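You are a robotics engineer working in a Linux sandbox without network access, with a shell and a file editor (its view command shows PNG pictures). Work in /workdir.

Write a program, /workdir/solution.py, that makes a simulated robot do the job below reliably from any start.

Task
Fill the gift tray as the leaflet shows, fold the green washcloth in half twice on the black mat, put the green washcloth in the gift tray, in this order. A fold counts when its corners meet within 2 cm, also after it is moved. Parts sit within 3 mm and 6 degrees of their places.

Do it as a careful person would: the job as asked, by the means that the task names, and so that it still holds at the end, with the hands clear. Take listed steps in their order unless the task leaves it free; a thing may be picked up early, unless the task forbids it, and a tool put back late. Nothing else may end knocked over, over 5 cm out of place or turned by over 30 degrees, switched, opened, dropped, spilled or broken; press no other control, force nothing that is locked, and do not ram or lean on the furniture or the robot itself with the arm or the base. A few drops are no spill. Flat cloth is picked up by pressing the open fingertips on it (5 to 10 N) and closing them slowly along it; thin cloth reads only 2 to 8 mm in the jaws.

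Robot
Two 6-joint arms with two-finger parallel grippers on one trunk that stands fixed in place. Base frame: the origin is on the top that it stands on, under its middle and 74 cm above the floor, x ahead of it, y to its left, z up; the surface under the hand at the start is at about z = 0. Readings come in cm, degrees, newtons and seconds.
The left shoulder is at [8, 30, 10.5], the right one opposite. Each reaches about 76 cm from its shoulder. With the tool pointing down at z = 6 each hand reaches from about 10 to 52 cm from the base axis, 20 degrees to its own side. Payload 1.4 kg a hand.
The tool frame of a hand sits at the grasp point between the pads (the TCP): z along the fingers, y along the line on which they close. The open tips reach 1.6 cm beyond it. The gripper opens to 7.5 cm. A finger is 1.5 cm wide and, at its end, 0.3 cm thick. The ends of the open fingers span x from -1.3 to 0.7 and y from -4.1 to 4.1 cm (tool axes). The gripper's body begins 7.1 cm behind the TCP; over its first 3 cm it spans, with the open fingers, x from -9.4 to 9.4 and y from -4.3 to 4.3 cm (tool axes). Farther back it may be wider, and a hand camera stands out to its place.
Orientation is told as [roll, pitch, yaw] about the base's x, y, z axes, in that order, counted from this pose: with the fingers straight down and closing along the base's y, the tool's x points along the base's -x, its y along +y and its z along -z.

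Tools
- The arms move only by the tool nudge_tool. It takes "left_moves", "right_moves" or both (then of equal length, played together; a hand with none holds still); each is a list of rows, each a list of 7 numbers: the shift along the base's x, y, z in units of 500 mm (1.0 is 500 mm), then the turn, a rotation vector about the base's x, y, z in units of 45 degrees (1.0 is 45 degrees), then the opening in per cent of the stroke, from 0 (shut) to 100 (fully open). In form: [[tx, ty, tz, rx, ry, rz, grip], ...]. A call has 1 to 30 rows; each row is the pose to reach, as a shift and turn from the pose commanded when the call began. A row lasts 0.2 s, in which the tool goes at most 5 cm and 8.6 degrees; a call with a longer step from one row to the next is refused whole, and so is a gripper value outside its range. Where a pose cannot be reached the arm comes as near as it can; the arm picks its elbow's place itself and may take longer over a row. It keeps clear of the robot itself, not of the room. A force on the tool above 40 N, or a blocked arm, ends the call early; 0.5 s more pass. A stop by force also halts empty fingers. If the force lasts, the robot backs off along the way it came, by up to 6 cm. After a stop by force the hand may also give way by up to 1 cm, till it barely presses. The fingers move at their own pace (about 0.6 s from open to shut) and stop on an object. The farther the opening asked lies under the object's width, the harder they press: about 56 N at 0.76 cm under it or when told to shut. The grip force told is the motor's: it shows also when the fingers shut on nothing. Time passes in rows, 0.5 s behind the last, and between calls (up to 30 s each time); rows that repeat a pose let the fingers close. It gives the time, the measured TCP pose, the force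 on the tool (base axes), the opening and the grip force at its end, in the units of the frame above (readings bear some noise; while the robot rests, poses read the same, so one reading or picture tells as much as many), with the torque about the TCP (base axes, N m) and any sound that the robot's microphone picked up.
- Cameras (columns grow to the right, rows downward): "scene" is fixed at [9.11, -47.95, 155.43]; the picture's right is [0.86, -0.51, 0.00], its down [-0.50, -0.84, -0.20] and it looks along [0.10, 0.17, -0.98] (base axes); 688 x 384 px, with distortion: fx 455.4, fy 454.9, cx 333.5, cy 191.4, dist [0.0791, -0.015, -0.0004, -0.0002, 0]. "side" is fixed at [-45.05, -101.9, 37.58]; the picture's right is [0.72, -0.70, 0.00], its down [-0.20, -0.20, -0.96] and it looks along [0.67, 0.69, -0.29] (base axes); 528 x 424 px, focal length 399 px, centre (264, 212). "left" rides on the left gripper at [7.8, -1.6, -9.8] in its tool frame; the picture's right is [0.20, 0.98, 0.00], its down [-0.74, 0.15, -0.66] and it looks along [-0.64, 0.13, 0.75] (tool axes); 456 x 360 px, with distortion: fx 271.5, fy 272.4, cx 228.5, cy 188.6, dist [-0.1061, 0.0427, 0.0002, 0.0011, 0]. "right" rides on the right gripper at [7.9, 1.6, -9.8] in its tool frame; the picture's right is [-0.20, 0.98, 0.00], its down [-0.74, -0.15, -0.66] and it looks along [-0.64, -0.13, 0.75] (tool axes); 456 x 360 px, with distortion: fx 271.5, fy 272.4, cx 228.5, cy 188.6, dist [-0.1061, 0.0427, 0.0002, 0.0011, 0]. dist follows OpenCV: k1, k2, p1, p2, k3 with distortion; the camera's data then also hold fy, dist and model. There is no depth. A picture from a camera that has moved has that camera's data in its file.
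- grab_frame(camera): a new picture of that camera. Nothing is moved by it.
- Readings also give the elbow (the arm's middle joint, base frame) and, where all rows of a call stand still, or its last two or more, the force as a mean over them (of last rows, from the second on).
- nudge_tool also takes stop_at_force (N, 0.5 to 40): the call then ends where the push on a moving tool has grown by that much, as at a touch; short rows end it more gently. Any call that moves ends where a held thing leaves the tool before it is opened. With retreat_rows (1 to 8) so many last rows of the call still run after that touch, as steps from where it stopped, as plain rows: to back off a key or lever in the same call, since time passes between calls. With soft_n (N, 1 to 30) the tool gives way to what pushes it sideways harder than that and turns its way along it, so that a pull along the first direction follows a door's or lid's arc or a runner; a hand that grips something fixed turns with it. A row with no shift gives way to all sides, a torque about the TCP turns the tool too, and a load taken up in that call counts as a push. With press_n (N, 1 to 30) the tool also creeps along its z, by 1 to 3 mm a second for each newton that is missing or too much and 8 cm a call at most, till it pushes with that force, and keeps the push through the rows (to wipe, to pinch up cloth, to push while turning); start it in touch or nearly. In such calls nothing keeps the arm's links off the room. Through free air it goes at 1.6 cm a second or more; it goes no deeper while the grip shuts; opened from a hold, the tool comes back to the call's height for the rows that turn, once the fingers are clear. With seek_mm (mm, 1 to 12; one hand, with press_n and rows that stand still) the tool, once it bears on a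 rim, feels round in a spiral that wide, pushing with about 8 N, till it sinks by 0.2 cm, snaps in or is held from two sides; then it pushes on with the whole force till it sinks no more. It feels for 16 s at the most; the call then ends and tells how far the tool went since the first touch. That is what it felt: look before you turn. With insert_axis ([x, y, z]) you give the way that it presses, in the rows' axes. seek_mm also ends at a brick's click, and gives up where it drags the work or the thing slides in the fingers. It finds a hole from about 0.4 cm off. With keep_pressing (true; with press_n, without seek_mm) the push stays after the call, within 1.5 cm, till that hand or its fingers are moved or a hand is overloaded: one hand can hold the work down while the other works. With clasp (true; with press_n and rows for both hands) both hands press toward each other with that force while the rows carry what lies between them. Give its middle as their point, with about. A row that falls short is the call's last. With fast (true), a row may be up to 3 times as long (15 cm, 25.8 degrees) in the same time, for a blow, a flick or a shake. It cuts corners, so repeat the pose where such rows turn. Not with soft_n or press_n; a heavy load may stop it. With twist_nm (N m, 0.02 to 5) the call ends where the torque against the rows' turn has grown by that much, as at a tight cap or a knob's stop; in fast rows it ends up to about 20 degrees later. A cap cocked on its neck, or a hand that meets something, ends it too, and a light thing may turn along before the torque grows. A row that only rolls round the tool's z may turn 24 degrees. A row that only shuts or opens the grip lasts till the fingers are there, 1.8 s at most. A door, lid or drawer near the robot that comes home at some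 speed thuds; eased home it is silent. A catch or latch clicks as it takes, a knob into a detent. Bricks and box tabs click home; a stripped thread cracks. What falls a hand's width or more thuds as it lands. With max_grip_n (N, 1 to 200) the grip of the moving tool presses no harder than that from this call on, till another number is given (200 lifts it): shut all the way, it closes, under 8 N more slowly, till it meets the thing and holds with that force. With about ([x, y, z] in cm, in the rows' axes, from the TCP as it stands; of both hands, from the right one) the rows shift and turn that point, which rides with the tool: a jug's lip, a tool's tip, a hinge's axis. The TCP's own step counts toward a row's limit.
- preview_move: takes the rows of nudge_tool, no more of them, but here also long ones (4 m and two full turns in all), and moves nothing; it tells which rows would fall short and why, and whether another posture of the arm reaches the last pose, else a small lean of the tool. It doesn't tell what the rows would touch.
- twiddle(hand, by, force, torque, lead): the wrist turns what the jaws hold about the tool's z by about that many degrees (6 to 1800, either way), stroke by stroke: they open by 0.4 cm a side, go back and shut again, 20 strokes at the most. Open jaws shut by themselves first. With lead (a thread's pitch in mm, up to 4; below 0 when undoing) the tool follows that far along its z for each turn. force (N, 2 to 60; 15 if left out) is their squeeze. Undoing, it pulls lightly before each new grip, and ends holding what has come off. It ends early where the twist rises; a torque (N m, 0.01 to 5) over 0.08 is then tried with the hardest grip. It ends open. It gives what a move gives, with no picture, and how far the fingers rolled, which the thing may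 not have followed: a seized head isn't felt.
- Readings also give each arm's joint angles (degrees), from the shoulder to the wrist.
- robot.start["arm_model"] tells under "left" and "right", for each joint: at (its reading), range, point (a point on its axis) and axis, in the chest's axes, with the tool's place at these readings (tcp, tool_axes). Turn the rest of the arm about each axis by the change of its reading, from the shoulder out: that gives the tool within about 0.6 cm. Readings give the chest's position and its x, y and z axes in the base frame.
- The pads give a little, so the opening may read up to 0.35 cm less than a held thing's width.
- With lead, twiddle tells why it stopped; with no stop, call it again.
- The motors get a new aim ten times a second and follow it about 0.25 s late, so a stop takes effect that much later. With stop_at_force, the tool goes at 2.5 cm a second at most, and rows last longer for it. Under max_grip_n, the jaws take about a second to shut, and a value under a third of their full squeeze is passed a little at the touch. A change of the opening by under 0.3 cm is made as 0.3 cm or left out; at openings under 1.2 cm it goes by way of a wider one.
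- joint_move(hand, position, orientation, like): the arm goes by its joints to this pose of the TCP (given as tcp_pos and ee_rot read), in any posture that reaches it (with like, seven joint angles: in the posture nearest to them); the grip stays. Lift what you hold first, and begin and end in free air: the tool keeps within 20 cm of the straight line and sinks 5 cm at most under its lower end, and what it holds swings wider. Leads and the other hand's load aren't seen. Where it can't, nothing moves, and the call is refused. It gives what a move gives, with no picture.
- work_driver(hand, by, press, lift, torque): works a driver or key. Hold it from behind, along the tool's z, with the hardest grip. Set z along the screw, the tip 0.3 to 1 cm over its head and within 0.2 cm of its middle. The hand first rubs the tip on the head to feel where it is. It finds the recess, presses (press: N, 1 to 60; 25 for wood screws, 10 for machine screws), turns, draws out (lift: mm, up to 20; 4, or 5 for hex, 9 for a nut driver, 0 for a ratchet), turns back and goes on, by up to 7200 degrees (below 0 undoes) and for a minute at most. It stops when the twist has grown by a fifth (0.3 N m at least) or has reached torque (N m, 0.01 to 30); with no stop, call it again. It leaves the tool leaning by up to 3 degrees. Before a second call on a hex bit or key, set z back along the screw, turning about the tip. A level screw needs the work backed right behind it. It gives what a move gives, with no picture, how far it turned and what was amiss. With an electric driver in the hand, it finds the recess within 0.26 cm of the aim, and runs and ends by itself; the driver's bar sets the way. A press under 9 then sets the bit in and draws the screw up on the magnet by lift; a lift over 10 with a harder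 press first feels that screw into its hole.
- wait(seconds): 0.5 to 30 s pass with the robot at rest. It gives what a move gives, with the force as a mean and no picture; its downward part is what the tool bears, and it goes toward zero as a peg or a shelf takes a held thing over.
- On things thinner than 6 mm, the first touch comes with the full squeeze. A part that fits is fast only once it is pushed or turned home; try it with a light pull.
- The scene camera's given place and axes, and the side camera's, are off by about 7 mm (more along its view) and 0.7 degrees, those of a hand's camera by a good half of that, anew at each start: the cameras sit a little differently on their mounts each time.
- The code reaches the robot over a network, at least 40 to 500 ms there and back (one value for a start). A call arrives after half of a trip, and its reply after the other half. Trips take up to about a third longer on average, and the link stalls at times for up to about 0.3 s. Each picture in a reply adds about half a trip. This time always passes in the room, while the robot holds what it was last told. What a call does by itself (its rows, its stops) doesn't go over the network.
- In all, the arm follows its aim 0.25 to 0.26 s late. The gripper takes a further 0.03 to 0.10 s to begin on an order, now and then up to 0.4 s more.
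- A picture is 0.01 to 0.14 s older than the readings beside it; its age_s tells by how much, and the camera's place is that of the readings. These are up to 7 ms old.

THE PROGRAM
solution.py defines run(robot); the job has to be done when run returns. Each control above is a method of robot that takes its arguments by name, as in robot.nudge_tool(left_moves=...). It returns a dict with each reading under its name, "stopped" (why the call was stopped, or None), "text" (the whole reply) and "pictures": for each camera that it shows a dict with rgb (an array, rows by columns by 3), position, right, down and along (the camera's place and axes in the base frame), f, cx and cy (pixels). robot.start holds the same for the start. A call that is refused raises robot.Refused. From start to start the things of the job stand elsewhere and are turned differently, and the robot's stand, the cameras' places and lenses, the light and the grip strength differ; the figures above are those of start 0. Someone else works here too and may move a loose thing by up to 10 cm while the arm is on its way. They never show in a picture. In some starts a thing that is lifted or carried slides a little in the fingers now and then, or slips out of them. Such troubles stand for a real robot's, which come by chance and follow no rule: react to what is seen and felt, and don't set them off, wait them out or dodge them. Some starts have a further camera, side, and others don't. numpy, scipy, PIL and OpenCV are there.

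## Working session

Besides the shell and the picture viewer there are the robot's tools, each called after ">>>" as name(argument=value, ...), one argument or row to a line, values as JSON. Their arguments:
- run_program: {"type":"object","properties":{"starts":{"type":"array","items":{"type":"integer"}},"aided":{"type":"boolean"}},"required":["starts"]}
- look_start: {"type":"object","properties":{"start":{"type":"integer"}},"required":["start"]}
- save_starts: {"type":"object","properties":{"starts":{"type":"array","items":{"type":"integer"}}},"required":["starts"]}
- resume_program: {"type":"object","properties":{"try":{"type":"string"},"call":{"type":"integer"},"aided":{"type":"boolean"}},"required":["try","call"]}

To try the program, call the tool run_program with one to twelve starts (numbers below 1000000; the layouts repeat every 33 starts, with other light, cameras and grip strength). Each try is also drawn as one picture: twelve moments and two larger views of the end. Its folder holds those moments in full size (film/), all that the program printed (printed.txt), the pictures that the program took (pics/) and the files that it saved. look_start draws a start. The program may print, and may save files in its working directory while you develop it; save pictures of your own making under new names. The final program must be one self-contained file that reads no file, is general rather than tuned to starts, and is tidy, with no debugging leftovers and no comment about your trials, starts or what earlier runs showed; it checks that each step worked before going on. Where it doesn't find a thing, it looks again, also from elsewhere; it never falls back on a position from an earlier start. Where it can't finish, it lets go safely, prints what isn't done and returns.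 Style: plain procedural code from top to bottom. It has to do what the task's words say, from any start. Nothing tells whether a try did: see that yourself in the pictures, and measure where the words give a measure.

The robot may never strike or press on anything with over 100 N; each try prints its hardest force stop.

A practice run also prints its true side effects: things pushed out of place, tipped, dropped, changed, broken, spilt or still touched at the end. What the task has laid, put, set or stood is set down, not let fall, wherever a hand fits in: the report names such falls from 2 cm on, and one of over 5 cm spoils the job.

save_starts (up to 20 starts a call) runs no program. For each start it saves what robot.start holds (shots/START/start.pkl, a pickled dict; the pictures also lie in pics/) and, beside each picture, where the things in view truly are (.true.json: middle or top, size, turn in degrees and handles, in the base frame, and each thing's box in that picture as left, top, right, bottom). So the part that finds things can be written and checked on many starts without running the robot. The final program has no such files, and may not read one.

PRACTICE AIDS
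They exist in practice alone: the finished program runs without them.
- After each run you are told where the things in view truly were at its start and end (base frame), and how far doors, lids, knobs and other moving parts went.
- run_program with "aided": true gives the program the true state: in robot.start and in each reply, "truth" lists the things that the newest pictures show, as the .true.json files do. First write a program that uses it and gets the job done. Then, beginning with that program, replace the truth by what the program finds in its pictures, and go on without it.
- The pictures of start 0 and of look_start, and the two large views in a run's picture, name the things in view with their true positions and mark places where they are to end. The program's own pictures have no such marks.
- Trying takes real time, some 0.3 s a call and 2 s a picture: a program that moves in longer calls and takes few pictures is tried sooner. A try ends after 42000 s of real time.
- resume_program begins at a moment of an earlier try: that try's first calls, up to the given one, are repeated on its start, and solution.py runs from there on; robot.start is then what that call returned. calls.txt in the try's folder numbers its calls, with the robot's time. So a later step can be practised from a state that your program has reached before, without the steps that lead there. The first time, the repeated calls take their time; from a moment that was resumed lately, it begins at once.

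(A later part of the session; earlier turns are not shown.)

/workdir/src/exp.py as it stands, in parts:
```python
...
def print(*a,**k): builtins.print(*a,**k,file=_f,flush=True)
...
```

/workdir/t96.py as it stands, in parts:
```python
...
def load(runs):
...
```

View /workdir/runs/046_start445/film.png

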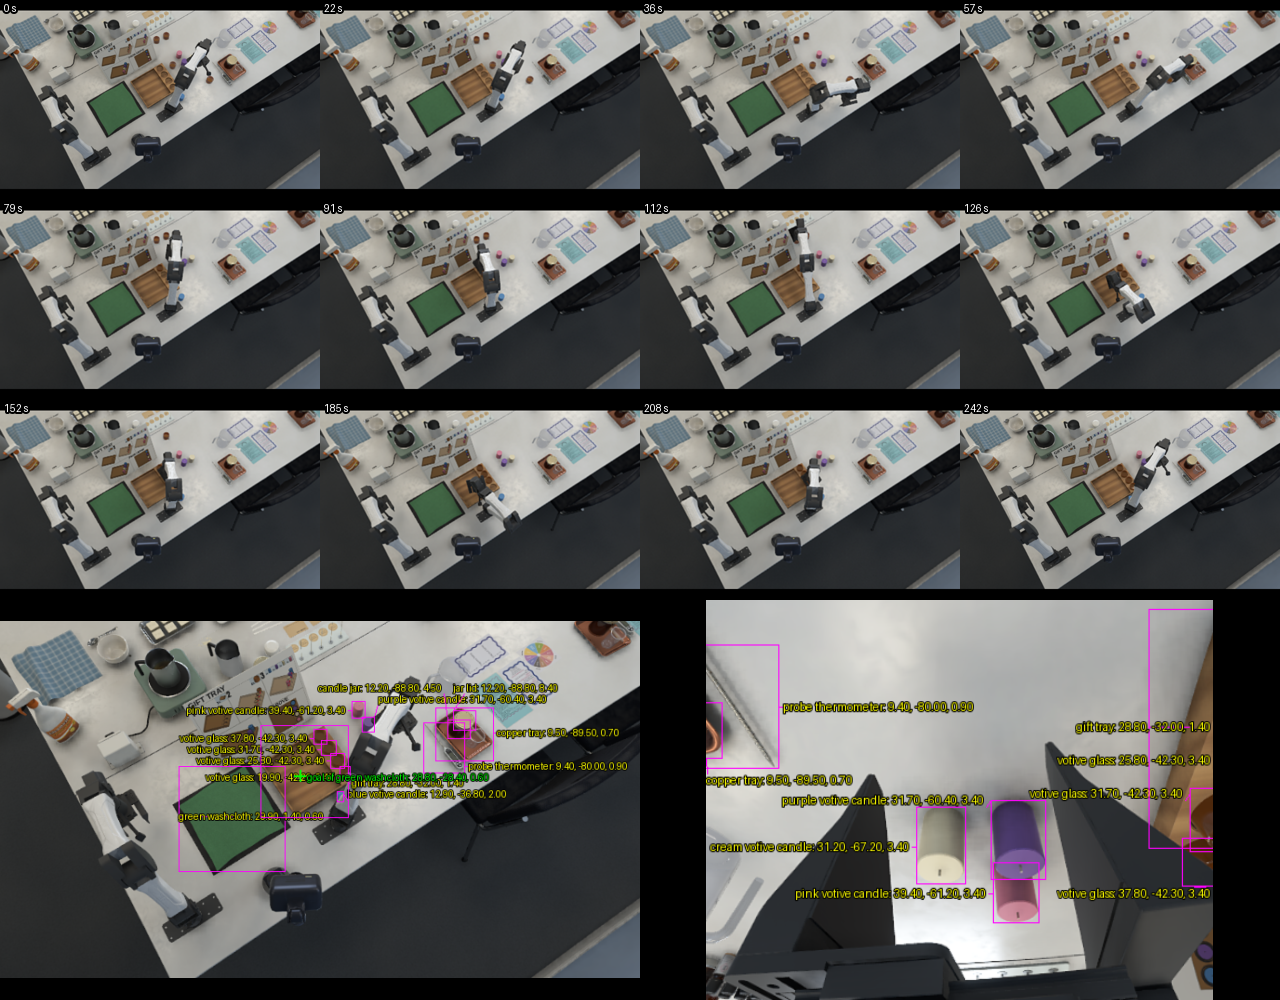

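```bash
cd /workdir && cat src/f_parts.py
```

```text
# ---------------------------------------------------------------- glasses and candles

def moved(part, pose):
    return changed(part, foot=apply(pose, part.foot), axis=pose[:3, :3] @ part.axis)


def backed_off(poses, distance=4.5):
    return shifted(poses, -distance * poses[..., :3, 2])


def opening_for(part):
    radius, height = SIZES[part.kind]
    return max(2 * radius, height * part.fallen) + 1.5


def room_at(poses, part, skip=()):
    """The clearance of the hand on its way in to each of these poses; none if out of reach."""
    ways = np.array([backed_off(poses, distance) for distance in (0, 2, 4.5)])
    skip = (part, *skip, 'tray') if in_tray(part.foot) and not part.fallen else (part, *skip)
    room = clearance('right', ways.reshape(-1, 4, 4), opening_for(part), skip).reshape(3, -1)
    return np.where(reachable('right', ways).all(0), room.min(0), -np.inf)


def cross_grasp(part, yaws=0.0, leans=RIGHTING_LEANS[0]):
    """Grips across a fallen part's top end; the usual one lets the hand stand it up."""
    point = part.foot + (GRIP_HEIGHT[part.kind] - 0.6) * part.axis + 0.3 * UP
    return tool_pose(point, yaw_of(-part.axis) + yaws, leans)


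def grasps_of(part, turn):
    """Poses in which to grip the part, and how awkward each is."""
    yaws = np.array([0, 180]) if part.fallen else np.arange(-100, 101, 5)
    yaws, leans = map(np.ravel, np.meshgrid(yaws, np.arange(-11, 50 if part.fallen else 54, 4)))
    costs = ((leans - 5) / 12) ** 2
    if not part.fallen:
        point = part.foot + UP * GRIP_HEIGHT[part.kind]
        poses = tool_pose(point, heading('right', point) + yaws, leans)
        return poses, costs + ((yaws - turn) / 50) ** 2
    by_ends = tool_pose(middle_of(part), yaw_of(part.axis) + 90 + yaws, leans)
    poses = [[cross_grasp(part)], cross_grasp(part, yaws, leans), backed_off(by_ends, TIP + 0.5)]
    return np.concatenate(poses), np.r_[0, costs + 8, costs + 8]


def best_grasp(part, skip=(), turn=0):
    """The best pose to grip the part, and its cost, which is infinite if there is no room."""
    poses, costs = grasps_of(part, turn)
    room = room_at(poses, part, skip)
    costs = costs + 5 * np.maximum(1.6 - room, 0) + TIGHT * (room < 0.5) * (1.5 - room.clip(-1))
    costs[room < -0.6] = np.inf
    return poses[costs.argmin()], costs.min()


def by_its_ends(held):
    return abs(held.axis[1]) > 0.7


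def holds(held):
    radius, height = SIZES[held.kind]
    return abs(finger_gap('right') - (height if by_its_ends(held) else 2 * radius)) < 0.7


def close_in(part, turn):
    """Brings the open hand up to a standing part; returns the part, the grasp and its goal."""
    for _ in range(4):
        grasp, cost = best_grasp(part, turn=turn)
        if cost == np.inf:
            break
        planned, least_room = part.foot, min(room_at(grasp[None], part)[0] - 0.3, 0.2)
        travel({'right': backed_off(grasp)}, opening_for(part))
        view = look('right')
        register(view)
        seen = fit_part(view, part, resting_ways(0.5 + part.blur))
        notice(view)
        if part.fallen:
            break
        if seen is None:
            forget(part)
            break
        part = seen
        remember(part)
        grasp = shifted(grasp, part.foot - planned)
        log('close_in', part.kind, planned, part.foot - planned, '%.2f' % part.share)
        if norm(part.foot - planned) < 1.8 and room_at(grasp[None], part)[0] > least_room:
            return part, grasp, aim(view, grasp)
    return None


def close_in_on_fallen(part, turn):
    """As close_in, for a fallen part, which is measured with a slanting look at one of its ends."""
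    turns, leans = map(np.ravel, np.meshgrid(np.arange(-180, 180, 15), [8, 14, 20]))
    yaws = yaw_of(part.axis) + turns
    poses = tool_pose(middle_of(part) + 13 * UP - 12.5 * along_yaw(yaws), yaws, leans)
    poses = eased('right', poses @ translation(-state.mount['right'][:3, 3]))
    sight = np.linspace((poses @ state.mount['right'])[:, :3, 3], middle_of(part), 15)
    costs = (abs(np.sin(np.radians(turns - turn / 3))) + abs(leans - 14) / 30
             + 10 * ~reachable('right', poses)
             + norm(turn_between(poses, tool_pose(UP, yaws, leans))) / 10
             + 2 * np.maximum(1.5 - clearance('right', poses, OPEN), 0)
             + np.maximum(3 - to_things(sight, [part]).min(0), 0))
    view = look_from('right', poses[costs.argmin()])
    notice(view)
    if not part.fallen:
        return None
    seen = fit_part(view, part, resting_ways(0.5 + part.blur, True))
    log('inspected', seen and (middle_of(seen) - middle_of(part), seen.axis, seen.share))
    forget(part)
    if seen is None:
        return None
    told = with_true_top(view, seen)
    part = changed(told or seen, top_known=told is not None)
    remember(part)
    grasp, cost = best_grasp(part)
    if cost == np.inf:
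        return None
    travel({'right': backed_off(grasp)}, opening_for(part))
    return part, grasp, grasp


def take(part, turn):
    """Grips the part; returns it in the tool's frame, or None if that came to nothing."""
    found = close_in_on_fallen(part, turn) if part.fallen else close_in(part, turn)
    if found is None:
        return None
    part, grasp, goal = found
    follow({'right': [backed_off(goal, 3.6), backed_off(goal, 3.6), goal]}, step=1.2)
    settle({'right': goal}, 0.25)
    grip(['right'], [0.0] * 3, max_grip_n=30)
    forget(part)
    held = moved(part, np.linalg.inv(grasp @ np.linalg.inv(goal) @ hand_pose('right')))
    held.axis = unit(held.axis * ([0, 1, 0] if by_its_ends(held) else [1, 0, 1]))
    held.foot[1] -= middle_of(held)[1]
    if not holds(held):
        let_go_of(part)
        return None
    return held if held.fallen else see_held(held)[1]


def let_go_of(part):
    grip(['right'], [opening_for(part)] * 2)
    follow({'right': eased('right', [backed_off(hand_pose('right'))])}, step=1.5)


def holding_poses(held, foot, yaws):
    """Poses of the hand, facing these ways, in which the held part is upright on this spot."""
    facing = tool_pose(np.zeros(3), yaws)[..., :3, :3]
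    slant = unit(np.cross(held.axis, DOWN)) * np.arccos(np.clip(-held.axis[2], -1, 1))
    turns = facing @ Rotation.from_rotvec(slant).as_matrix()
    return make_pose(foot - turns @ held.foot, turns)


def load_of(held):
    return np.column_stack([part_hull(held), np.zeros(24)])


def see_held(held):
    """Measures the held part and the tray in one picture; returns the view and the part anew."""
    view = look('right')
    tool = tool_in(view)
    for shift, turn in ((0.2, 0.02), (0.6, 0.1)):
        ways = np.diag([shift, 0.03, shift, 0.01, turn, 0])[:5] @ np.kron(np.eye(2), tool[:3, :3].T)
        seen = fit_part(view, moved(held, tool), ways)
        log('  held', seen and (moved(seen, np.linalg.inv(tool)).foot, moved(seen, np.linalg.inv(tool)).axis * 57.3, round(float(seen.share), 2)))
        if seen is not None:
            held = moved(seen, np.linalg.inv(tool))
            break
    view = without(view, [moved(held, tool)])
    register(view)
    return view, held


def bring(held, spot, height, yaw):
    """Brings the held part upright over this spot of the tray; returns it and its height there."""
    above = holding_poses(held, on_tray(spot) + UP * (height + 1.5), yaw)
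    travel({'right': above}, load=load_of(held))
    for count in range(5):
        if not holds(held):
            return None
        view, held = see_held(held)
        over, part = on_tray(spot) + UP * height, moved(held, tool_in(view))
        miss = part.foot - over
        log('bring', held.kind, 'miss', miss, 'axis', part.axis[:2] * 57.3, 'reg %.2f %d' % (view.fit.share, view.fit.count))
        if count == 4 or count and norm(miss[:2]) < 0.12 and norm(part.axis[:2]) < 0.04:
            return held, height + miss[2]
        follow({'right': [aim(view, holding_poses(held, over, yaw))]}, step=1.0)


def lower(depth, **options):
    """Lowers the held part till it bears on something; returns how much of the depth is left."""
    before = hand_pose('right')[2, 3]
    press_down(['right'], 5, int(6 + 3.2 * depth), **options)
    return depth - (before - hand_pose('right')[2, 3])


def shows_at(part, spot, sunk):
    """Looks whether the part stands upright on this spot of the tray."""
    for turn in (None, 0, 30):
        if turn is not None:
            travel({'right': eased('right', [vantage(part.foot, turn)])[0]}, OPEN)
        view = look('right')
        register(view)
        part.foot = on_tray(spot)
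        seen = fit_part(view, part, resting_ways(0.2), sunk)
        log('placed', part.kind, seen and (seen.foot - part.foot, seen.axis[:2] * 57.3, round(float(seen.share), 2)))
        if seen is not None and (abs(seen.foot - part.foot) < [1.2, 1.2, 0.7]).all():
            return True
    return False


def set_down(held, spot, sunk, yaw):
    """Stands the held part on this spot of the tray, so far below a rim; returns it if it is there.

    A glass hardly shows against the wood, so it also counts if it was felt to sink home.
    """
    for attempt in range(4):
        brought = bring(held, spot, sunk + 0.5, yaw)
        if brought is None:
            break
        held, depth = brought
        left = lower(depth)
        log('lowered', held.kind, 'depth %.2f left %.2f' % (depth, left))
        if left > 0.6 and attempt:
            left = lower(left, seek_mm=4)
            log('sought', 'left %.2f' % left)
        doubt_tray(0.15)
        if left < 0.6 or not sunk:
            break
    else:
        park(held)
        return None
    felt_home, part = holds(held) and held.kind == 'glass', upright(held.kind, on_tray(spot), 0.0)
    if holds(held) and ((FINGER_ENDS - held.foot) @ held.axis).min() < sunk + 0.3:
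        follow({'right': [shifted(hand_pose('right'), 0.4 * UP)]})
        log('eased off')
    over_spot = norm((hand_pose('right')[:3, 3] - part.foot)[:2]) < 4
    let_go_of(held)
    if over_spot:
        remember(part)
        if shows_at(part, spot, sunk) or felt_home:
            return part
        forget(part)
    return None


def park(held):
    """Stands the held part in the tray's bay, where there is most room for the hand."""
    options, turns = [], np.arange(-40, 41, 10)
    for spot in BAY_CENTRE + grid_of([-6, 0, 6], [-3, 4]).reshape(-1, 3):
        yaws = heading('right', on_tray(spot)) + turns
        spare = min([2] + [norm(part.foot - on_tray(spot)) - 5.5 for part in state.parts])
        room = np.minimum(room_at(holding_poses(held, on_tray(spot), yaws), held, ('tray',)), spare)
        costs = norm(spot - BAY_CENTRE) / 20 + abs(turns) / 200 - room
        options.append((costs.min(), spot, yaws[costs.argmin()]))
    _, spot, yaw = min(options, key=lambda option: option[0])
    set_down(held, spot, 0.0, yaw)


def lay_aside(held):
    """Sets a part that had fallen over down on a free spot of the table.

    It is stood up if the grip allows that; else it is laid so that the next grip does.
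    """
    here, options = hand_pose('right'), []
    stands = held.top_known and held.axis[0] > 0.6 and held.axis[2] < -0.6
    yaws = np.arange(-100, 101, 20)
    lean = RIGHTING_LEANS[1] if stands else np.degrees(np.arcsin(-here[2, 0]))
    for spot in on_tray(nearby(np.array([0, -30, 0]), 25, 11)):
        if beside_tray(spot, -19, -39) and spot[0] > TABLE_BACK + 8:
            poses = tool_pose(np.zeros(3), heading('right', spot) + yaws, lean)
            hull = apply(poses, part_hull(held))
            poses = shifted(poses, spot - hull.mean(1) * FLAT - hull.min(1) * UP)
            room = clearance('right', poses, 0, load=load_of(held)) - 1
            room = np.minimum(room, room_at(poses, held))
            if not stands:
                next_grasps = np.array([cross_grasp(moved(held, pose)) for pose in poses])
                room = np.minimum(room, room_at(next_grasps, held))
            costs = norm(spot - here[:3, 3]) / 30 + abs(yaws) / 200 - np.minimum(room, 3.5)
            options.append((costs.min(), poses[costs.argmin()]))
    goal = min(options, key=lambda option: option[0])[1]
    log('lay_aside', held.kind, 'ends' if by_its_ends(held) else 'across', stands, goal[:3, 3], min(option[0] for option in options))
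    follow({'right': eased('right', [shifted(here, 6 * UP)])}, step=2)
    travel({'right': shifted(goal, 4 * UP)}, load=load_of(held))
    if holds(held):
        follow({'right': [shifted(goal, 1.5 * UP)]}, step=1.2)
        settle({'right': shifted(goal, 1.5 * UP)}, 0.4)
        lower(2.0)
        log('laid aside')
        part = moved(held, hand_pose('right'))
        remember(upright(held.kind, part.foot * FLAT, SURE) if stands else changed(part, blur=SURE))
    let_go_of(held)


def next_to_move(kind):
    """The part of this kind that is easiest to take, or else one that is in its way."""
    parts = loose_parts(kind)
    costs = [best_grasp(part)[1] for part in parts]
    if min(costs) >= TIGHT:
        others = [part for part in state.parts if part.loose and part.blur < SURE]
        for count in range(1, 4):
            for group in combinations(others, count):
                near = [part for part in parts
                        if all(0 < apart(part, other) < 18 for other in group)]
                if any(best_grasp(part, group)[1] < TIGHT for part in near):
                    blocker = min(group, key=lambda part: best_grasp(part)[1])
                    if best_grasp(blocker)[1] < TIGHT:
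                        return blocker
    if min(costs) == np.inf:
        raise GiveUp(f'there is no room to take the {kind}')
    parked = np.array([in_tray(part.foot) for part in parts])
    return parts[np.argmin(costs - TIGHT / 2 * parked)]


def seat(kind, recess):
    """Puts a part of this kind into the recess, or into the glass that stands there."""
    spot = RECESSES[recess] * FLAT + UP * SEAT_HEIGHT[kind]
    rim = TRAY_SIZE[2] if kind == 'glass' else SEAT_HEIGHT['glass'] + SIZES['glass'][1]
    wanted = [kind] * (len(RECESSES) - recess if kind == 'glass' else 1)
    near, turns = None, [0, 0, 40, -40, 80, -80]
    for _ in range(16):
        search(wanted, near)
        if not loose_parts(kind):
            break
        part = next_to_move(kind)
        near, held = part.foot * FLAT, take(part, turns[0])
        log('took', part.kind, held is not None)
        if held is None:
            turns = turns[1:] + turns[:1]
            continue
        yaws = tray_yaw() + np.array([0, 10, -10, 20, -20])
        room = room_at(holding_poses(held, on_tray(spot), yaws), held, ('tray',))
        if held.fallen:
            lay_aside(held)
        elif held.kind != kind or held.axis[2] > -np.cos(np.radians(19)) or room.max() < 0.1:
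            park(held)
        else:
            seated = set_down(held, spot, rim - spot[2], yaws[np.minimum(room, 0.4).argmax()])
            if seated is not None:
                seated.loose, state.seated[recess] = False, seated
                return
        near = hand_pose('right')[:3, 3] * FLAT
    raise GiveUp(f'the {kind} is not in its place')


def fill_tray():
    order = study_tray()
    search(['glass'] * len(RECESSES) + order)
    for kinds in (['glass'] * len(RECESSES), order):
        for recess, kind in enumerate(kinds):
            seat(kind, recess)
```

```bash
cd /workdir && ls runs/046_start445/pics/*.png | tail -16; python3 - <<'E'
import cv2, glob, numpy as np, json
fs=sorted(glob.glob('runs/046_start445/pics/*_right.png'))[-12:]
ims=[]
for f in fs:
    im=cv2.imread(f); cv2.putText(im,f.split('/')[-1][:3],(5,25),0,0.8,(0,255,255),2); ims.append(im)
    j=json.load(open(f.replace('.png','.json')))
    print(f[-13:], {k:np.round(v,2).tolist() for k,v in j.items() if k in('position','along')})
cv2.imwrite('v/m445.png',np.vstack([np.hstack(ims[i:i+4]) for i in (0,4,8)]))
E
ls runs/046_start445/film
```

```text
runs/046_start445/pics/112_right.png
runs/046_start445/pics/116_right.png
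runs/046_start445/pics/119_right.png
runs/046_start445/pics/121_right.png
runs/046_start445/pics/125_right.png
runs/046_start445/pics/127_right.png
runs/046_start445/pics/130_right.png
runs/046_start445/pics/132_right.png
runs/046_start445/pics/137_right.png
runs/046_start445/pics/139_right.png
runs/046_start445/pics/141_right.png
runs/046_start445/pics/146_right.png
runs/046_start445/pics/148_right.png
runs/046_start445/pics/155_right.png
runs/046_start445/pics/161_right.png
runs/046_start445/pics/163_right.png
125_right.png {'position': [14.49, -26.38, 7.63], 'along': [0.92, -0.37, -0.12]}
127_right.png {'position': [14.49, -26.38, 7.74], 'along': [0.92, -0.37, -0.11]}
130_right.png {'position': [14.49, -26.38, 7.75], 'along': [0.92, -0.37, -0.11]}
132_right.png {'position': [14.48, -26.37, 7.8], 'along': [0.92, -0.37, -0.12]}
137_right.png {'position': [21.03, -29.42, 13.26], 'along': [0.66, -0.18, -0.73]}
139_right.png {'position': [11.39, -40.23, 17.33], 'along': [0.68, -0.14, -0.72]}
141_right.png {'position': [11.71, -40.51, 15.97], 'along': [0.68, -0.13, -0.72]}
146_right.png {'position': [11.17, -40.49, 17.9], 'along': [0.67, -0.13, -0.73]}
148_right.png {'position': [14.15, -33.71, 19.5], 'along': [-0.29, -0.65, -0.7]}
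155_right.png {'position': [13.75, -34.1, 16.61], 'along': [-0.29, -0.65, -0.7]}
161_right.png {'position': [13.18, -39.76, 24.47], 'along': [0.39, -0.34, -0.85]}
163_right.png {'position': [12.67, -44.8, 24.59], 'along': [0.46, 0.04, -0.89]}
00_0s.png
01_22s.png
02_36s.png
03_57s.png
04_79s.png
05_91s.png
06_112s.png
07_126s.png
08_152s.png
09_185s.png
10_208s.png
11_242s.png
```

View /workdir/v/m445.png

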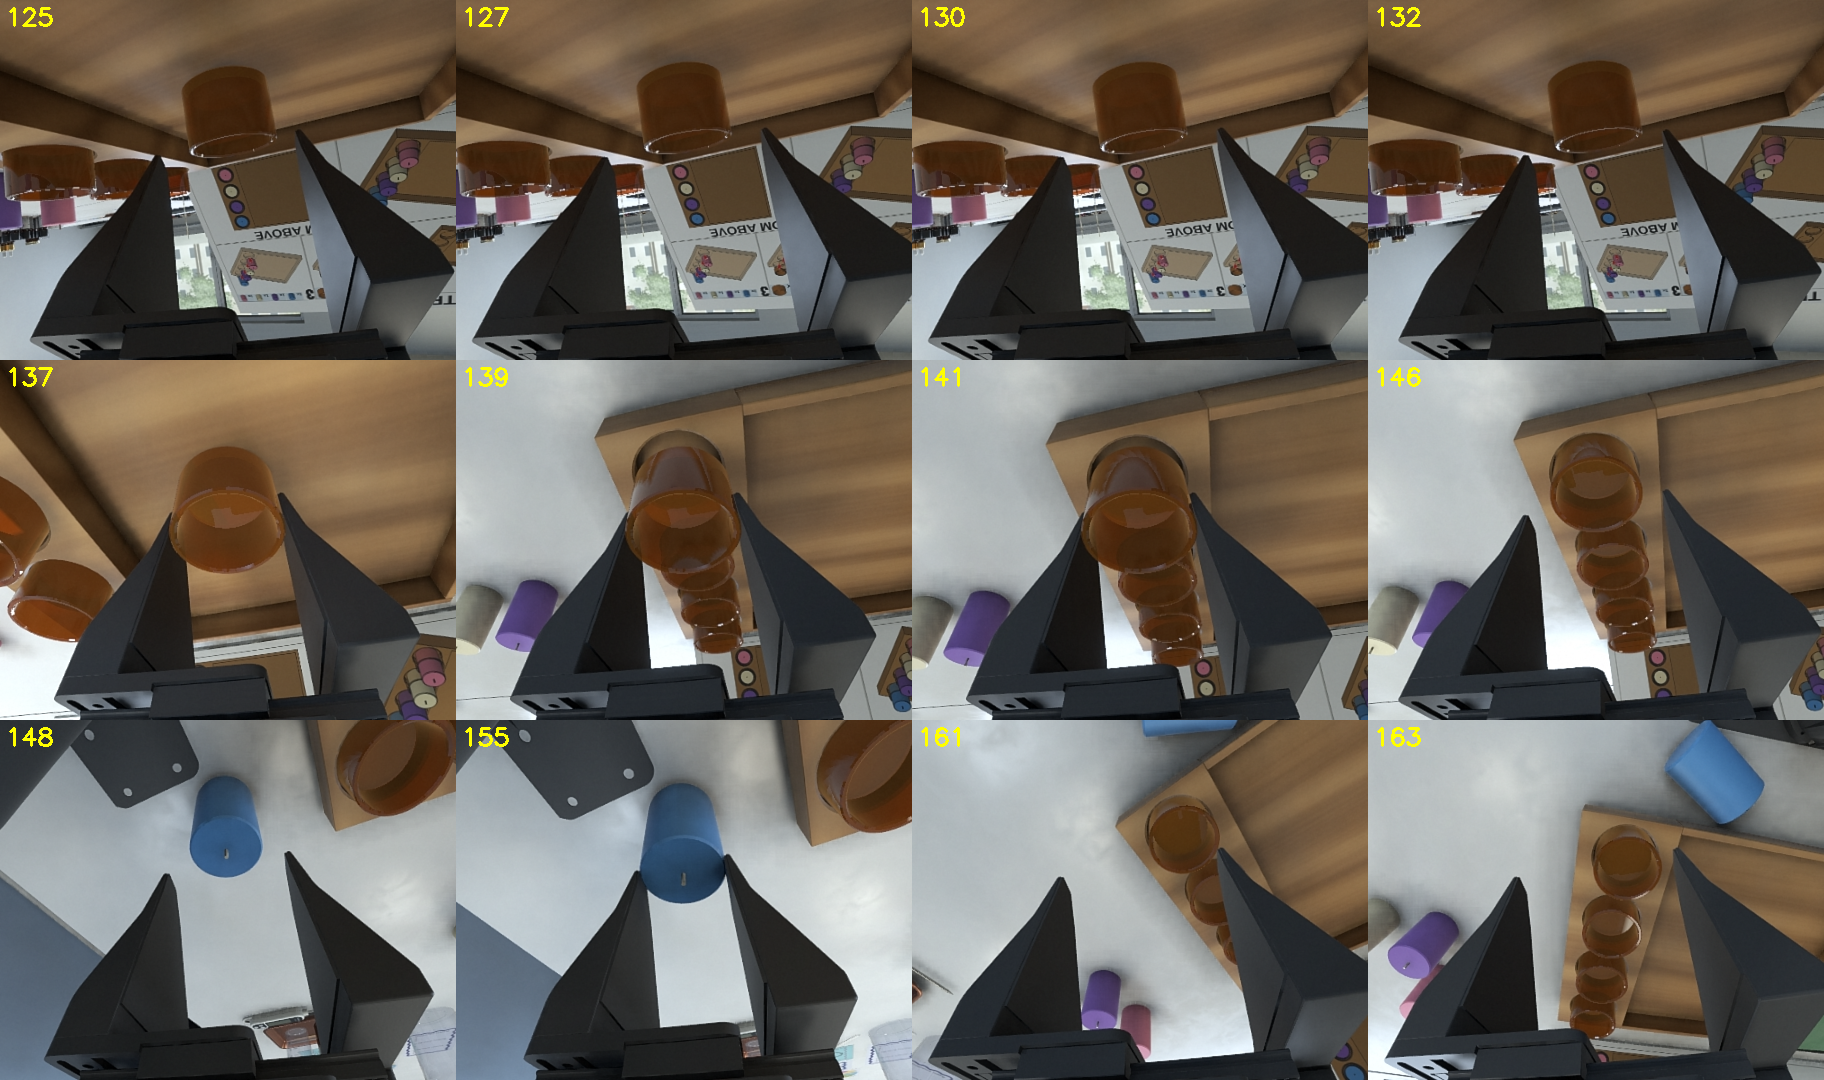

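```bash
cd /workdir && wc -l src/[a-w]_*.py && cat src/b_*.py
```

```text
  278 src/a_core.py
  352 src/b_fit.py
  223 src/c_motion.py
  333 src/d_find.py
  130 src/e_survey.py
  350 src/f_parts.py
  434 src/g_cloth.py
   33 src/w_run.py
 2133 total
# ---------------------------------------------------------------- pictures

def given_pose(picture):
    return make_pose(picture['position'],
                     np.column_stack([picture['right'], picture['down'], picture['along']]))


def make_view(camera, picture):
    """A picture with its lens, its best known pose, and which pixels the hand hides."""
    rgb = np.asarray(picture['rgb'], np.float32)[..., :3]
    lens = np.array([[picture['f'], 0, picture['cx']],
                     [0, picture.get('fy', picture['f']), picture['cy']], [0, 0, 1.0]])
    gains = white_balance(camera, rgb)
    view = SimpleNamespace(camera=camera, rgb=rgb * gains, lens=lens,
                           dist=np.array(picture.get('dist', np.zeros(5)), float),
                           given=given_pose(picture), hidden=np.zeros(rgb.shape[:2], np.uint8))
    soft = cv2.GaussianBlur(view.rgb, (0, 0), 0.7) / 255
    view.glare = (soft > 0.97 * gains).any(-1)
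    view.hsv = cv2.cvtColor(np.minimum(soft, gains.min()), cv2.COLOR_RGB2HSV)
    if camera in SIDE:
        view.read = view.given @ np.linalg.inv(state.mount[camera])
        view.gap = finger_gap(camera)
        for hull in hand_hulls(view.gap):
            cover(view.hidden, view, apply(np.linalg.inv(camera_in_tool(camera)), hull), 5)
    view.pose = camera_pose(view, state.estimate, np.zeros(6))
    return view


def look(camera):
    return make_view(camera, state.robot.grab_frame(camera=camera)['pictures'][camera])


def white_balance(camera, rgb):
    """Channel gains that make the table grey, from all of this camera's pictures so far.

    A cast is warm or cool, so the green of anything grey lies midway between its red and blue.
    """
    pixels = cv2.blur(rgb, (5, 5))[::6, ::6].reshape(-1, 3)
    pixels = pixels[(pixels.min(1) > 90) & (pixels.max(1) < 245)]
    pixels = pixels[abs(np.log(pixels) @ [-1, 2, -1]) < 0.25]
    earlier = gains = state.gains.get(camera, np.ones((1, 3), np.float32))
    for least in (0.62, 0.72, 0.72):
        balanced = pixels * np.median(gains, 0)
        grey = pixels[balanced.min(1) > least * balanced.max(1)]
        gains = np.vstack([earlier, grey.mean(1, keepdims=True) / grey])[-20000:]
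    state.gains[camera] = gains
    return np.median(gains, 0)


def camera_in_tool(hand, estimate=None):
    estimate = state.estimate if estimate is None else estimate
    return state.mount[hand] @ small_pose(estimate[SLOT[hand + ' camera']])


def camera_pose(view, estimate, play):
    if view.camera not in SIDE:
        return view.given @ small_pose(estimate[SLOT[view.camera + ' camera']] + 0.1 * play)
    tool = true_from_read(view.camera, view.read, estimate[SLOT[view.camera]])
    return tool @ small_pose(play) @ camera_in_tool(view.camera, estimate)


def tool_in(view):
    """Where the hand truly was when its camera took this picture."""
    return view.pose @ np.linalg.inv(camera_in_tool(view.camera))


def project(view, points):
    """Pixels of points given in the camera's frame; far off the picture if out of view."""
    flat = np.clip(points[..., :2] / np.maximum(points[..., 2:], 0.05), -30, 30)
    x, y = flat[..., 0], flat[..., 1]
    k1, k2, p1, p2, k3 = view.dist
    r2 = np.minimum(x * x + y * y, 2.0)
    gain = 1 + r2 * (k1 + r2 * (k2 + r2 * k3))
    bent = np.stack([x * gain + 2 * p1 * x * y + p2 * (r2 + 2 * x * x),
                     y * gain + 2 * p2 * x * y + p1 * (r2 + 2 * y * y)], -1)
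    return bent * view.lens[[0, 1], [0, 1]] + view.lens[:2, 2]


def pixels_of(view, points):
    return project(view, (np.asarray(points) - view.pose[:3, 3]) @ view.pose[:3, :3])


def sample(image, pixels, outside=0.0):
    where = pixels.reshape(len(pixels), -1, 2).astype(np.float32)
    values = cv2.remap(image, where, None, cv2.INTER_LINEAR, borderValue=(outside,) * 4)
    return values.reshape(pixels.shape[:-1] + image.shape[2:])


def in_sight(view, pixels):
    return sample(view.hidden.astype(np.float32), pixels, 1.0) < 0.01


def cover(mask, view, points, margin):
    """Marks the outline of a convex body, given in the camera's frame."""
    halfway = (points[:, None] + points) / 2
    outline = cv2.convexHull(project(view, halfway.reshape(-1, 3)).round().astype(np.int32))
    cv2.fillConvexPoly(mask, outline, 1)
    if margin:
        cv2.polylines(mask, [outline], True, 1, 2 * margin)


def hand_hulls(gap):
    """Convex pieces of the fingers and the palm, in the tool's frame."""
    tip = [[0.7, 0, 1.4], [-0.6, 0, 1.4], [0.7, 0.3, 1.4], [0.8, 0.7, -1.4], [0.8, 0, -2.2],
           [-3.3, 0, -2.2]]
    root = [[0.8, 0.7, -1.4], [0.8, 0, -1.4], [-3.3, 0, -2.2], [0.9, 2.2, -4.9], [0.9, 2.0, -6.8],
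            [0.9, 0, -6.8], [-6, 0, -4.6], [-9.4, 0, -5.6], [-9.4, 2.0, -6.8]]
    palm = [[x, y, z] for x in (-9, 0.3) for y in (-5, 5) for z in (-6.8, -9)]
    return [(np.array(piece) + [0, gap / 2, 0]) * [1, side, 1]
            for piece in (tip, root) for side in (1, -1)] + [np.array(palm)]


# ---------------------------------------------------------------- fitting edges
# An outline is an array with a row for each edge point: its place, the edge's direction,
# the direction across it, and the mix of red, green and blue that grows along the latter.

BRIGHTER = np.array([0.3, 0.5, 0.2])
LESS_BROWN = np.array([-0.5, 0.0, 1.0])


def straight_edge(first, last, across, tint, count):
    points = np.linspace(first, last, 2 * count + 1)[1::2]
    common = np.array([unit(points[-1] - points[0]), across, tint])
    return np.concatenate([points[:, None], np.tile(common, (count, 1, 1))], 1)


def round_edge(centre, radius, tint, count):
    outward, sideways = arm_plane(np.linspace(0, 2 * np.pi, count, endpoint=False))
    return np.stack([centre + radius * outward, sideways, outward, np.tile(tint, (count, 1))], 1)


def box_edge(size, eye, tint):
    """The outline of a flat box as seen from the eye."""
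    edges = []
    for outward, sideways in zip(*arm_plane(np.arange(4) * np.pi / 2)):
        middle, half = outward * size / 2, sideways * size * 0.485
        if (eye - middle) @ outward < 0:
            middle = middle + UP * size[2]
        edges.append(straight_edge(middle - half, middle + half, outward, tint, 48))
    return np.concatenate(edges)


def placed(pose, outline):
    result = outline.copy()
    result[:, :3] = outline[:, :3] @ pose[:3, :3].T
    result[:, 0] += pose[:3, 3]
    return result


def in_picture(view, outline):
    """Pixels of an outline given in the camera's frame, and the directions across it."""
    pixels = project(view, outline[:, 0])
    along = unit(project(view, outline[:, 0] + 0.01 * outline[:, 1]) - pixels)
    across = along[:, ::-1] * [-1, 1]
    outward = project(view, outline[:, 0] + 0.01 * outline[:, 2]) - pixels
    return pixels, across * np.sign((across * outward).sum(1))[:, None]


def find_edges(image, pixels, across, tint, reach):
    """How far across from each pixel the steepest rise lies, and how steep it is."""
    steps = np.arange(-reach - 1, reach + 1.01, 0.5)
    along = across[:, ::-1] * [-1, 1]
    line = pixels[:, None] + steps[:, None] * across[:, None]
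    colours = sum(sample(image, line + side * along[:, None]) for side in (-1.5, 0, 1.5)) / 3
    profile = (colours * tint[:, None]).sum(-1)
    slope = profile[:, 2:] - profile[:, :-2]
    best = np.clip(slope.argmax(1), 1, slope.shape[1] - 2)
    before, peak, after = (slope[np.arange(len(best)), best + k] for k in (-1, 0, 1))
    fine = (before - after) / np.minimum(2 * (before - 2 * peak + after), -1e-9)
    return steps[best + 1] + 0.5 * np.clip(fine, -1, 1), peak


def sweep_edges(view, pixels, across, tint, reach):
    """The shift and roll of the picture that best lays all points on edges, as their offsets."""
    soft = cv2.GaussianBlur(view.rgb, (0, 0), 1 + reach / 20)
    free = (1 - view.hidden)[..., None]
    slope_x, slope_y = np.gradient(soft, axis=1) * free, np.gradient(soft, axis=0) * free
    steps = np.linspace(-reach, reach, 25)
    shifts = np.stack(np.meshgrid(steps, steps), -1).reshape(-1, 1, 2)
    rolled = (pixels - pixels.mean(0))[:, ::-1] * [-1, 1]
    best_score, best = -np.inf, None
    for roll in np.radians(np.arange(-6, 6.1, 2)):
        moves = shifts + roll * rolled
        slope = (sample(slope_x, pixels + moves) * across[:, :1]
                 + sample(slope_y, pixels + moves) * across[:, 1:])
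        score = np.clip((slope * tint).sum(-1), -2, 2).sum(1)
        if score.max() > best_score:
            best_score, best = score.max(), moves[score.argmax()]
    return (best * across).sum(1)


def fit_outline(view, outline_for, guess, doubt, reaches, sweep=0, image=None, start=None):
    """Finds the values that lay outline_for(values), in the camera's frame, on the edges.

    Returns the values, their covariance, and how many of the points in sight fit.
    """
    image = cv2.GaussianBlur(view.rgb if image is None else image, (0, 0), 0.7)
    values, prior = guess if start is None else start, np.linalg.inv(doubt)
    for stage, reach in enumerate(([reaches[0]] if sweep else []) + list(reaches)):
        outline = outline_for(values)
        pixels, across = in_picture(view, outline)
        seen = in_sight(view, pixels)
        if seen.sum() < 8:
            return SimpleNamespace(values=guess, doubt=doubt, count=0, share=0.0)
        pixels, across, tint = pixels[seen], across[seen], outline[seen, 3]
        if sweep and stage == 0:
            offsets, trust = sweep_edges(view, pixels, across, tint, sweep), 1.0
        else:
            offsets, slope = find_edges(image, pixels, across, tint, reach)
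            edges = pixels + offsets[:, None] * across
            trust = np.clip((slope - 1) / 5, 0, 1) * in_sight(view, edges)
        effect = np.column_stack([
            ((project(view, outline_for(values + step)[seen, 0]) - pixels) * across).sum(1) / 1e-5
            for step in 1e-5 * np.eye(len(values))])
        change, width = np.zeros(len(values)), reach / 3
        for _ in range(5):
            weight = trust / (1 + ((offsets - effect @ change) / width) ** 2) / (2 * width) ** 2
            normal = effect.T @ (effect * weight[:, None]) + prior
            pull = effect.T @ (weight * offsets) - prior @ (values - guess)
            change = np.linalg.solve(normal, pull)
        values = values + change
    fits = (abs(offsets - effect @ change) < 1.0) & (trust > 0.2)
    return SimpleNamespace(values=values, doubt=np.linalg.inv(normal), count=fits.sum(),
                           share=fits.mean())


# ---------------------------------------------------------------- calibration

def on_tray(points):
    return apply(flat_pose(known('tray')), points)


def from_tray(points):
    return apply(np.linalg.inv(flat_pose(known('tray'))), points)


def on_mat(points):
    return apply(flat_pose(known('mat')), points)


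def from_mat(points):
    return apply(np.linalg.inv(flat_pose(known('mat'))), points)


def absorb(slots, fit):
    """Takes a fit of these slots of the estimate over, and what follows for the others."""
    count, before = len(slots), state.doubt[np.ix_(slots, slots)]
    gain = state.doubt[:, slots] @ np.linalg.inv(before)
    state.estimate = state.estimate + gain @ (fit.values[:count] - state.estimate[slots])
    doubt = state.doubt - gain @ (before - fit.doubt[:count, :count]) @ gain.T
    state.doubt = (doubt + doubt.T) / 2


def doubt_tray(distance):
    """Allows for the tray having been pushed by about this much."""
    state.doubt[SLOT['tray'], SLOT['tray']] += np.square([distance, distance, distance / 20])


def finger_outline(gap):
    """Those edges of the fingers that the hand's camera sees against the background."""
    pieces = [([0.678, 0.299, 1.18], [0.775, 0.661, -1.32], [0, 1, 0], 10),
              ([0.784, 0.768, -1.67], [0.836, 1.9, -4.52], [0, 1, 0], 12),
              ([-0.75, 0, 1.17], [-3.1, 0, -2.03], [0, -1, 0], 12),
              ([0.45, 0, 1.38], [-0.35, 0, 1.41], [0, -1, 0], 4),
              ([0.67, 0.11, 1.38], [0.67, 0.16, 1.38], [0, 0, 1], 2)]
    aside = np.array([0, gap / 2, 0])
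    return np.concatenate([
        straight_edge((first + aside) * side, (last + aside) * side, across * side, BRIGHTER, count)
        for side in np.array([[1, 1, 1], [1, -1, 1]]) for first, last, across, count in pieces])


def register_fingers(view):
    """Finds from the open fingers' outline how the camera sits on the hand."""
    hand, outline = view.camera, finger_outline(view.gap)
    slots = SLOT[hand + ' camera']
    bare = changed(view, hidden=np.zeros_like(view.hidden))
    fit = fit_outline(
        bare, lambda mount: placed(np.linalg.inv(state.mount[hand] @ small_pose(mount)), outline),
        state.estimate[slots], state.doubt[np.ix_(slots, slots)], (25, 16, 10, 6, 3, 2, 2),
        image=np.repeat(view.rgb.max(2, keepdims=True), 3, 2))
    if fit.share > 0.7:
        absorb(slots, fit)
    return fit.share > 0.7


def tray_outline(eye):
    edges = [box_edge(TRAY_SIZE, eye, LESS_BROWN)]
    if eye[1] < STRIP_EDGE:
        end = np.array([TRAY_SIZE[0] / 2 - TRAY_WALL, STRIP_EDGE, TRAY_SIZE[2]])
        edges.append(straight_edge(end * [-1, 1, 1], end, [0, -1, 0], BRIGHTER, 40))
    for centre, glass in zip(RECESSES, state.seated):
        if glass is None:
            rim = round_edge(centre, RECESS_RADIUS, BRIGHTER, 40)
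            to_eye = eye - rim[:, 0]
            edges.append(rim[(to_eye * rim[:, 2]).sum(1) < 0.9 * to_eye[:, 2]])
    return np.concatenate(edges)


def register(view):
    """Refines the view's pose and the whole estimate by the tray's and the mat's edges."""
    names = [view.camera + ' camera', 'tray', 'mat'] + [view.camera] * (view.camera in SIDE)
    slots = np.concatenate([SLOT[name] for name in names])
    eye = view.pose[:3, 3]
    outlines = {'tray': tray_outline(from_tray(eye)),
                'mat': box_edge(MAT_SIZE, from_mat(eye), BRIGHTER)}

    def outline_for(values):
        estimate = state.estimate.copy()
        estimate[slots] = values[:-6]
        into_camera = np.linalg.inv(camera_pose(view, estimate, values[-6:]))
        return np.concatenate([placed(into_camera @ flat_pose(estimate[SLOT[name]]), outline)
                               for name, outline in outlines.items()])

    doubt = np.diag(np.r_[np.zeros(len(slots)), np.square(PLAY)])
    doubt[:-6, :-6] = state.doubt[np.ix_(slots, slots)]
    guess, bare = np.r_[state.estimate[slots], np.zeros(6)], without(view, state.parts)
    sweep, known_before = 45 if view.camera in SIDE else 8, view.camera in state.registered
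    draws = np.random.default_rng(0).multivariate_normal(guess, doubt, 1 if known_before else 8)
    fit = None
    for start, reach in [(guess, 0)] * known_before + [(start, sweep) for start in [guess, *draws]]:
        tried = fit_outline(bare, outline_for, guess, doubt, (12, 9, 6, 4, 2.5, 2, 2), reach,
                            start=start)
        if fit is None or (tried.count >= 40
                           and tried.count * tried.share > 1.1 * fit.count * fit.share):
            fit, enough = tried, 40 if reach else 20
        if fit.share > 0.82 or fit.count <= 40 * fit.share:
            break
    view.fit = fit
    if fit.count < enough or fit.share < 0.62:
        return False
    absorb(slots, fit)
    state.registered.add(view.camera)
    view.pose = camera_pose(view, state.estimate, fit.values[-6:])
    return True


def start_up(robot):
    start = robot.start
    state.robot, state.reading = robot, start
    state.base = {hand: start['arm_model'][hand]['point'][0] * FLAT + start['chest position']
                  for hand in SIDE}
    state.mount = {hand: np.linalg.inv(read_pose(hand)) @ given_pose(start['pictures'][hand])
                   for hand in SIDE}
    state.home = {hand: read_pose(hand) for hand in SIDE}
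    state.opening = {hand: finger_gap(hand) for hand in SIDE}
    state.doubt = np.diag(np.square(np.concatenate(list(DOUBT.values()))))
    state.estimate = np.zeros(len(state.doubt))
    state.gains, state.registered = {}, set()
    state.parts, state.leaflet = [], None
    state.seated = [None] * len(RECESSES)
```

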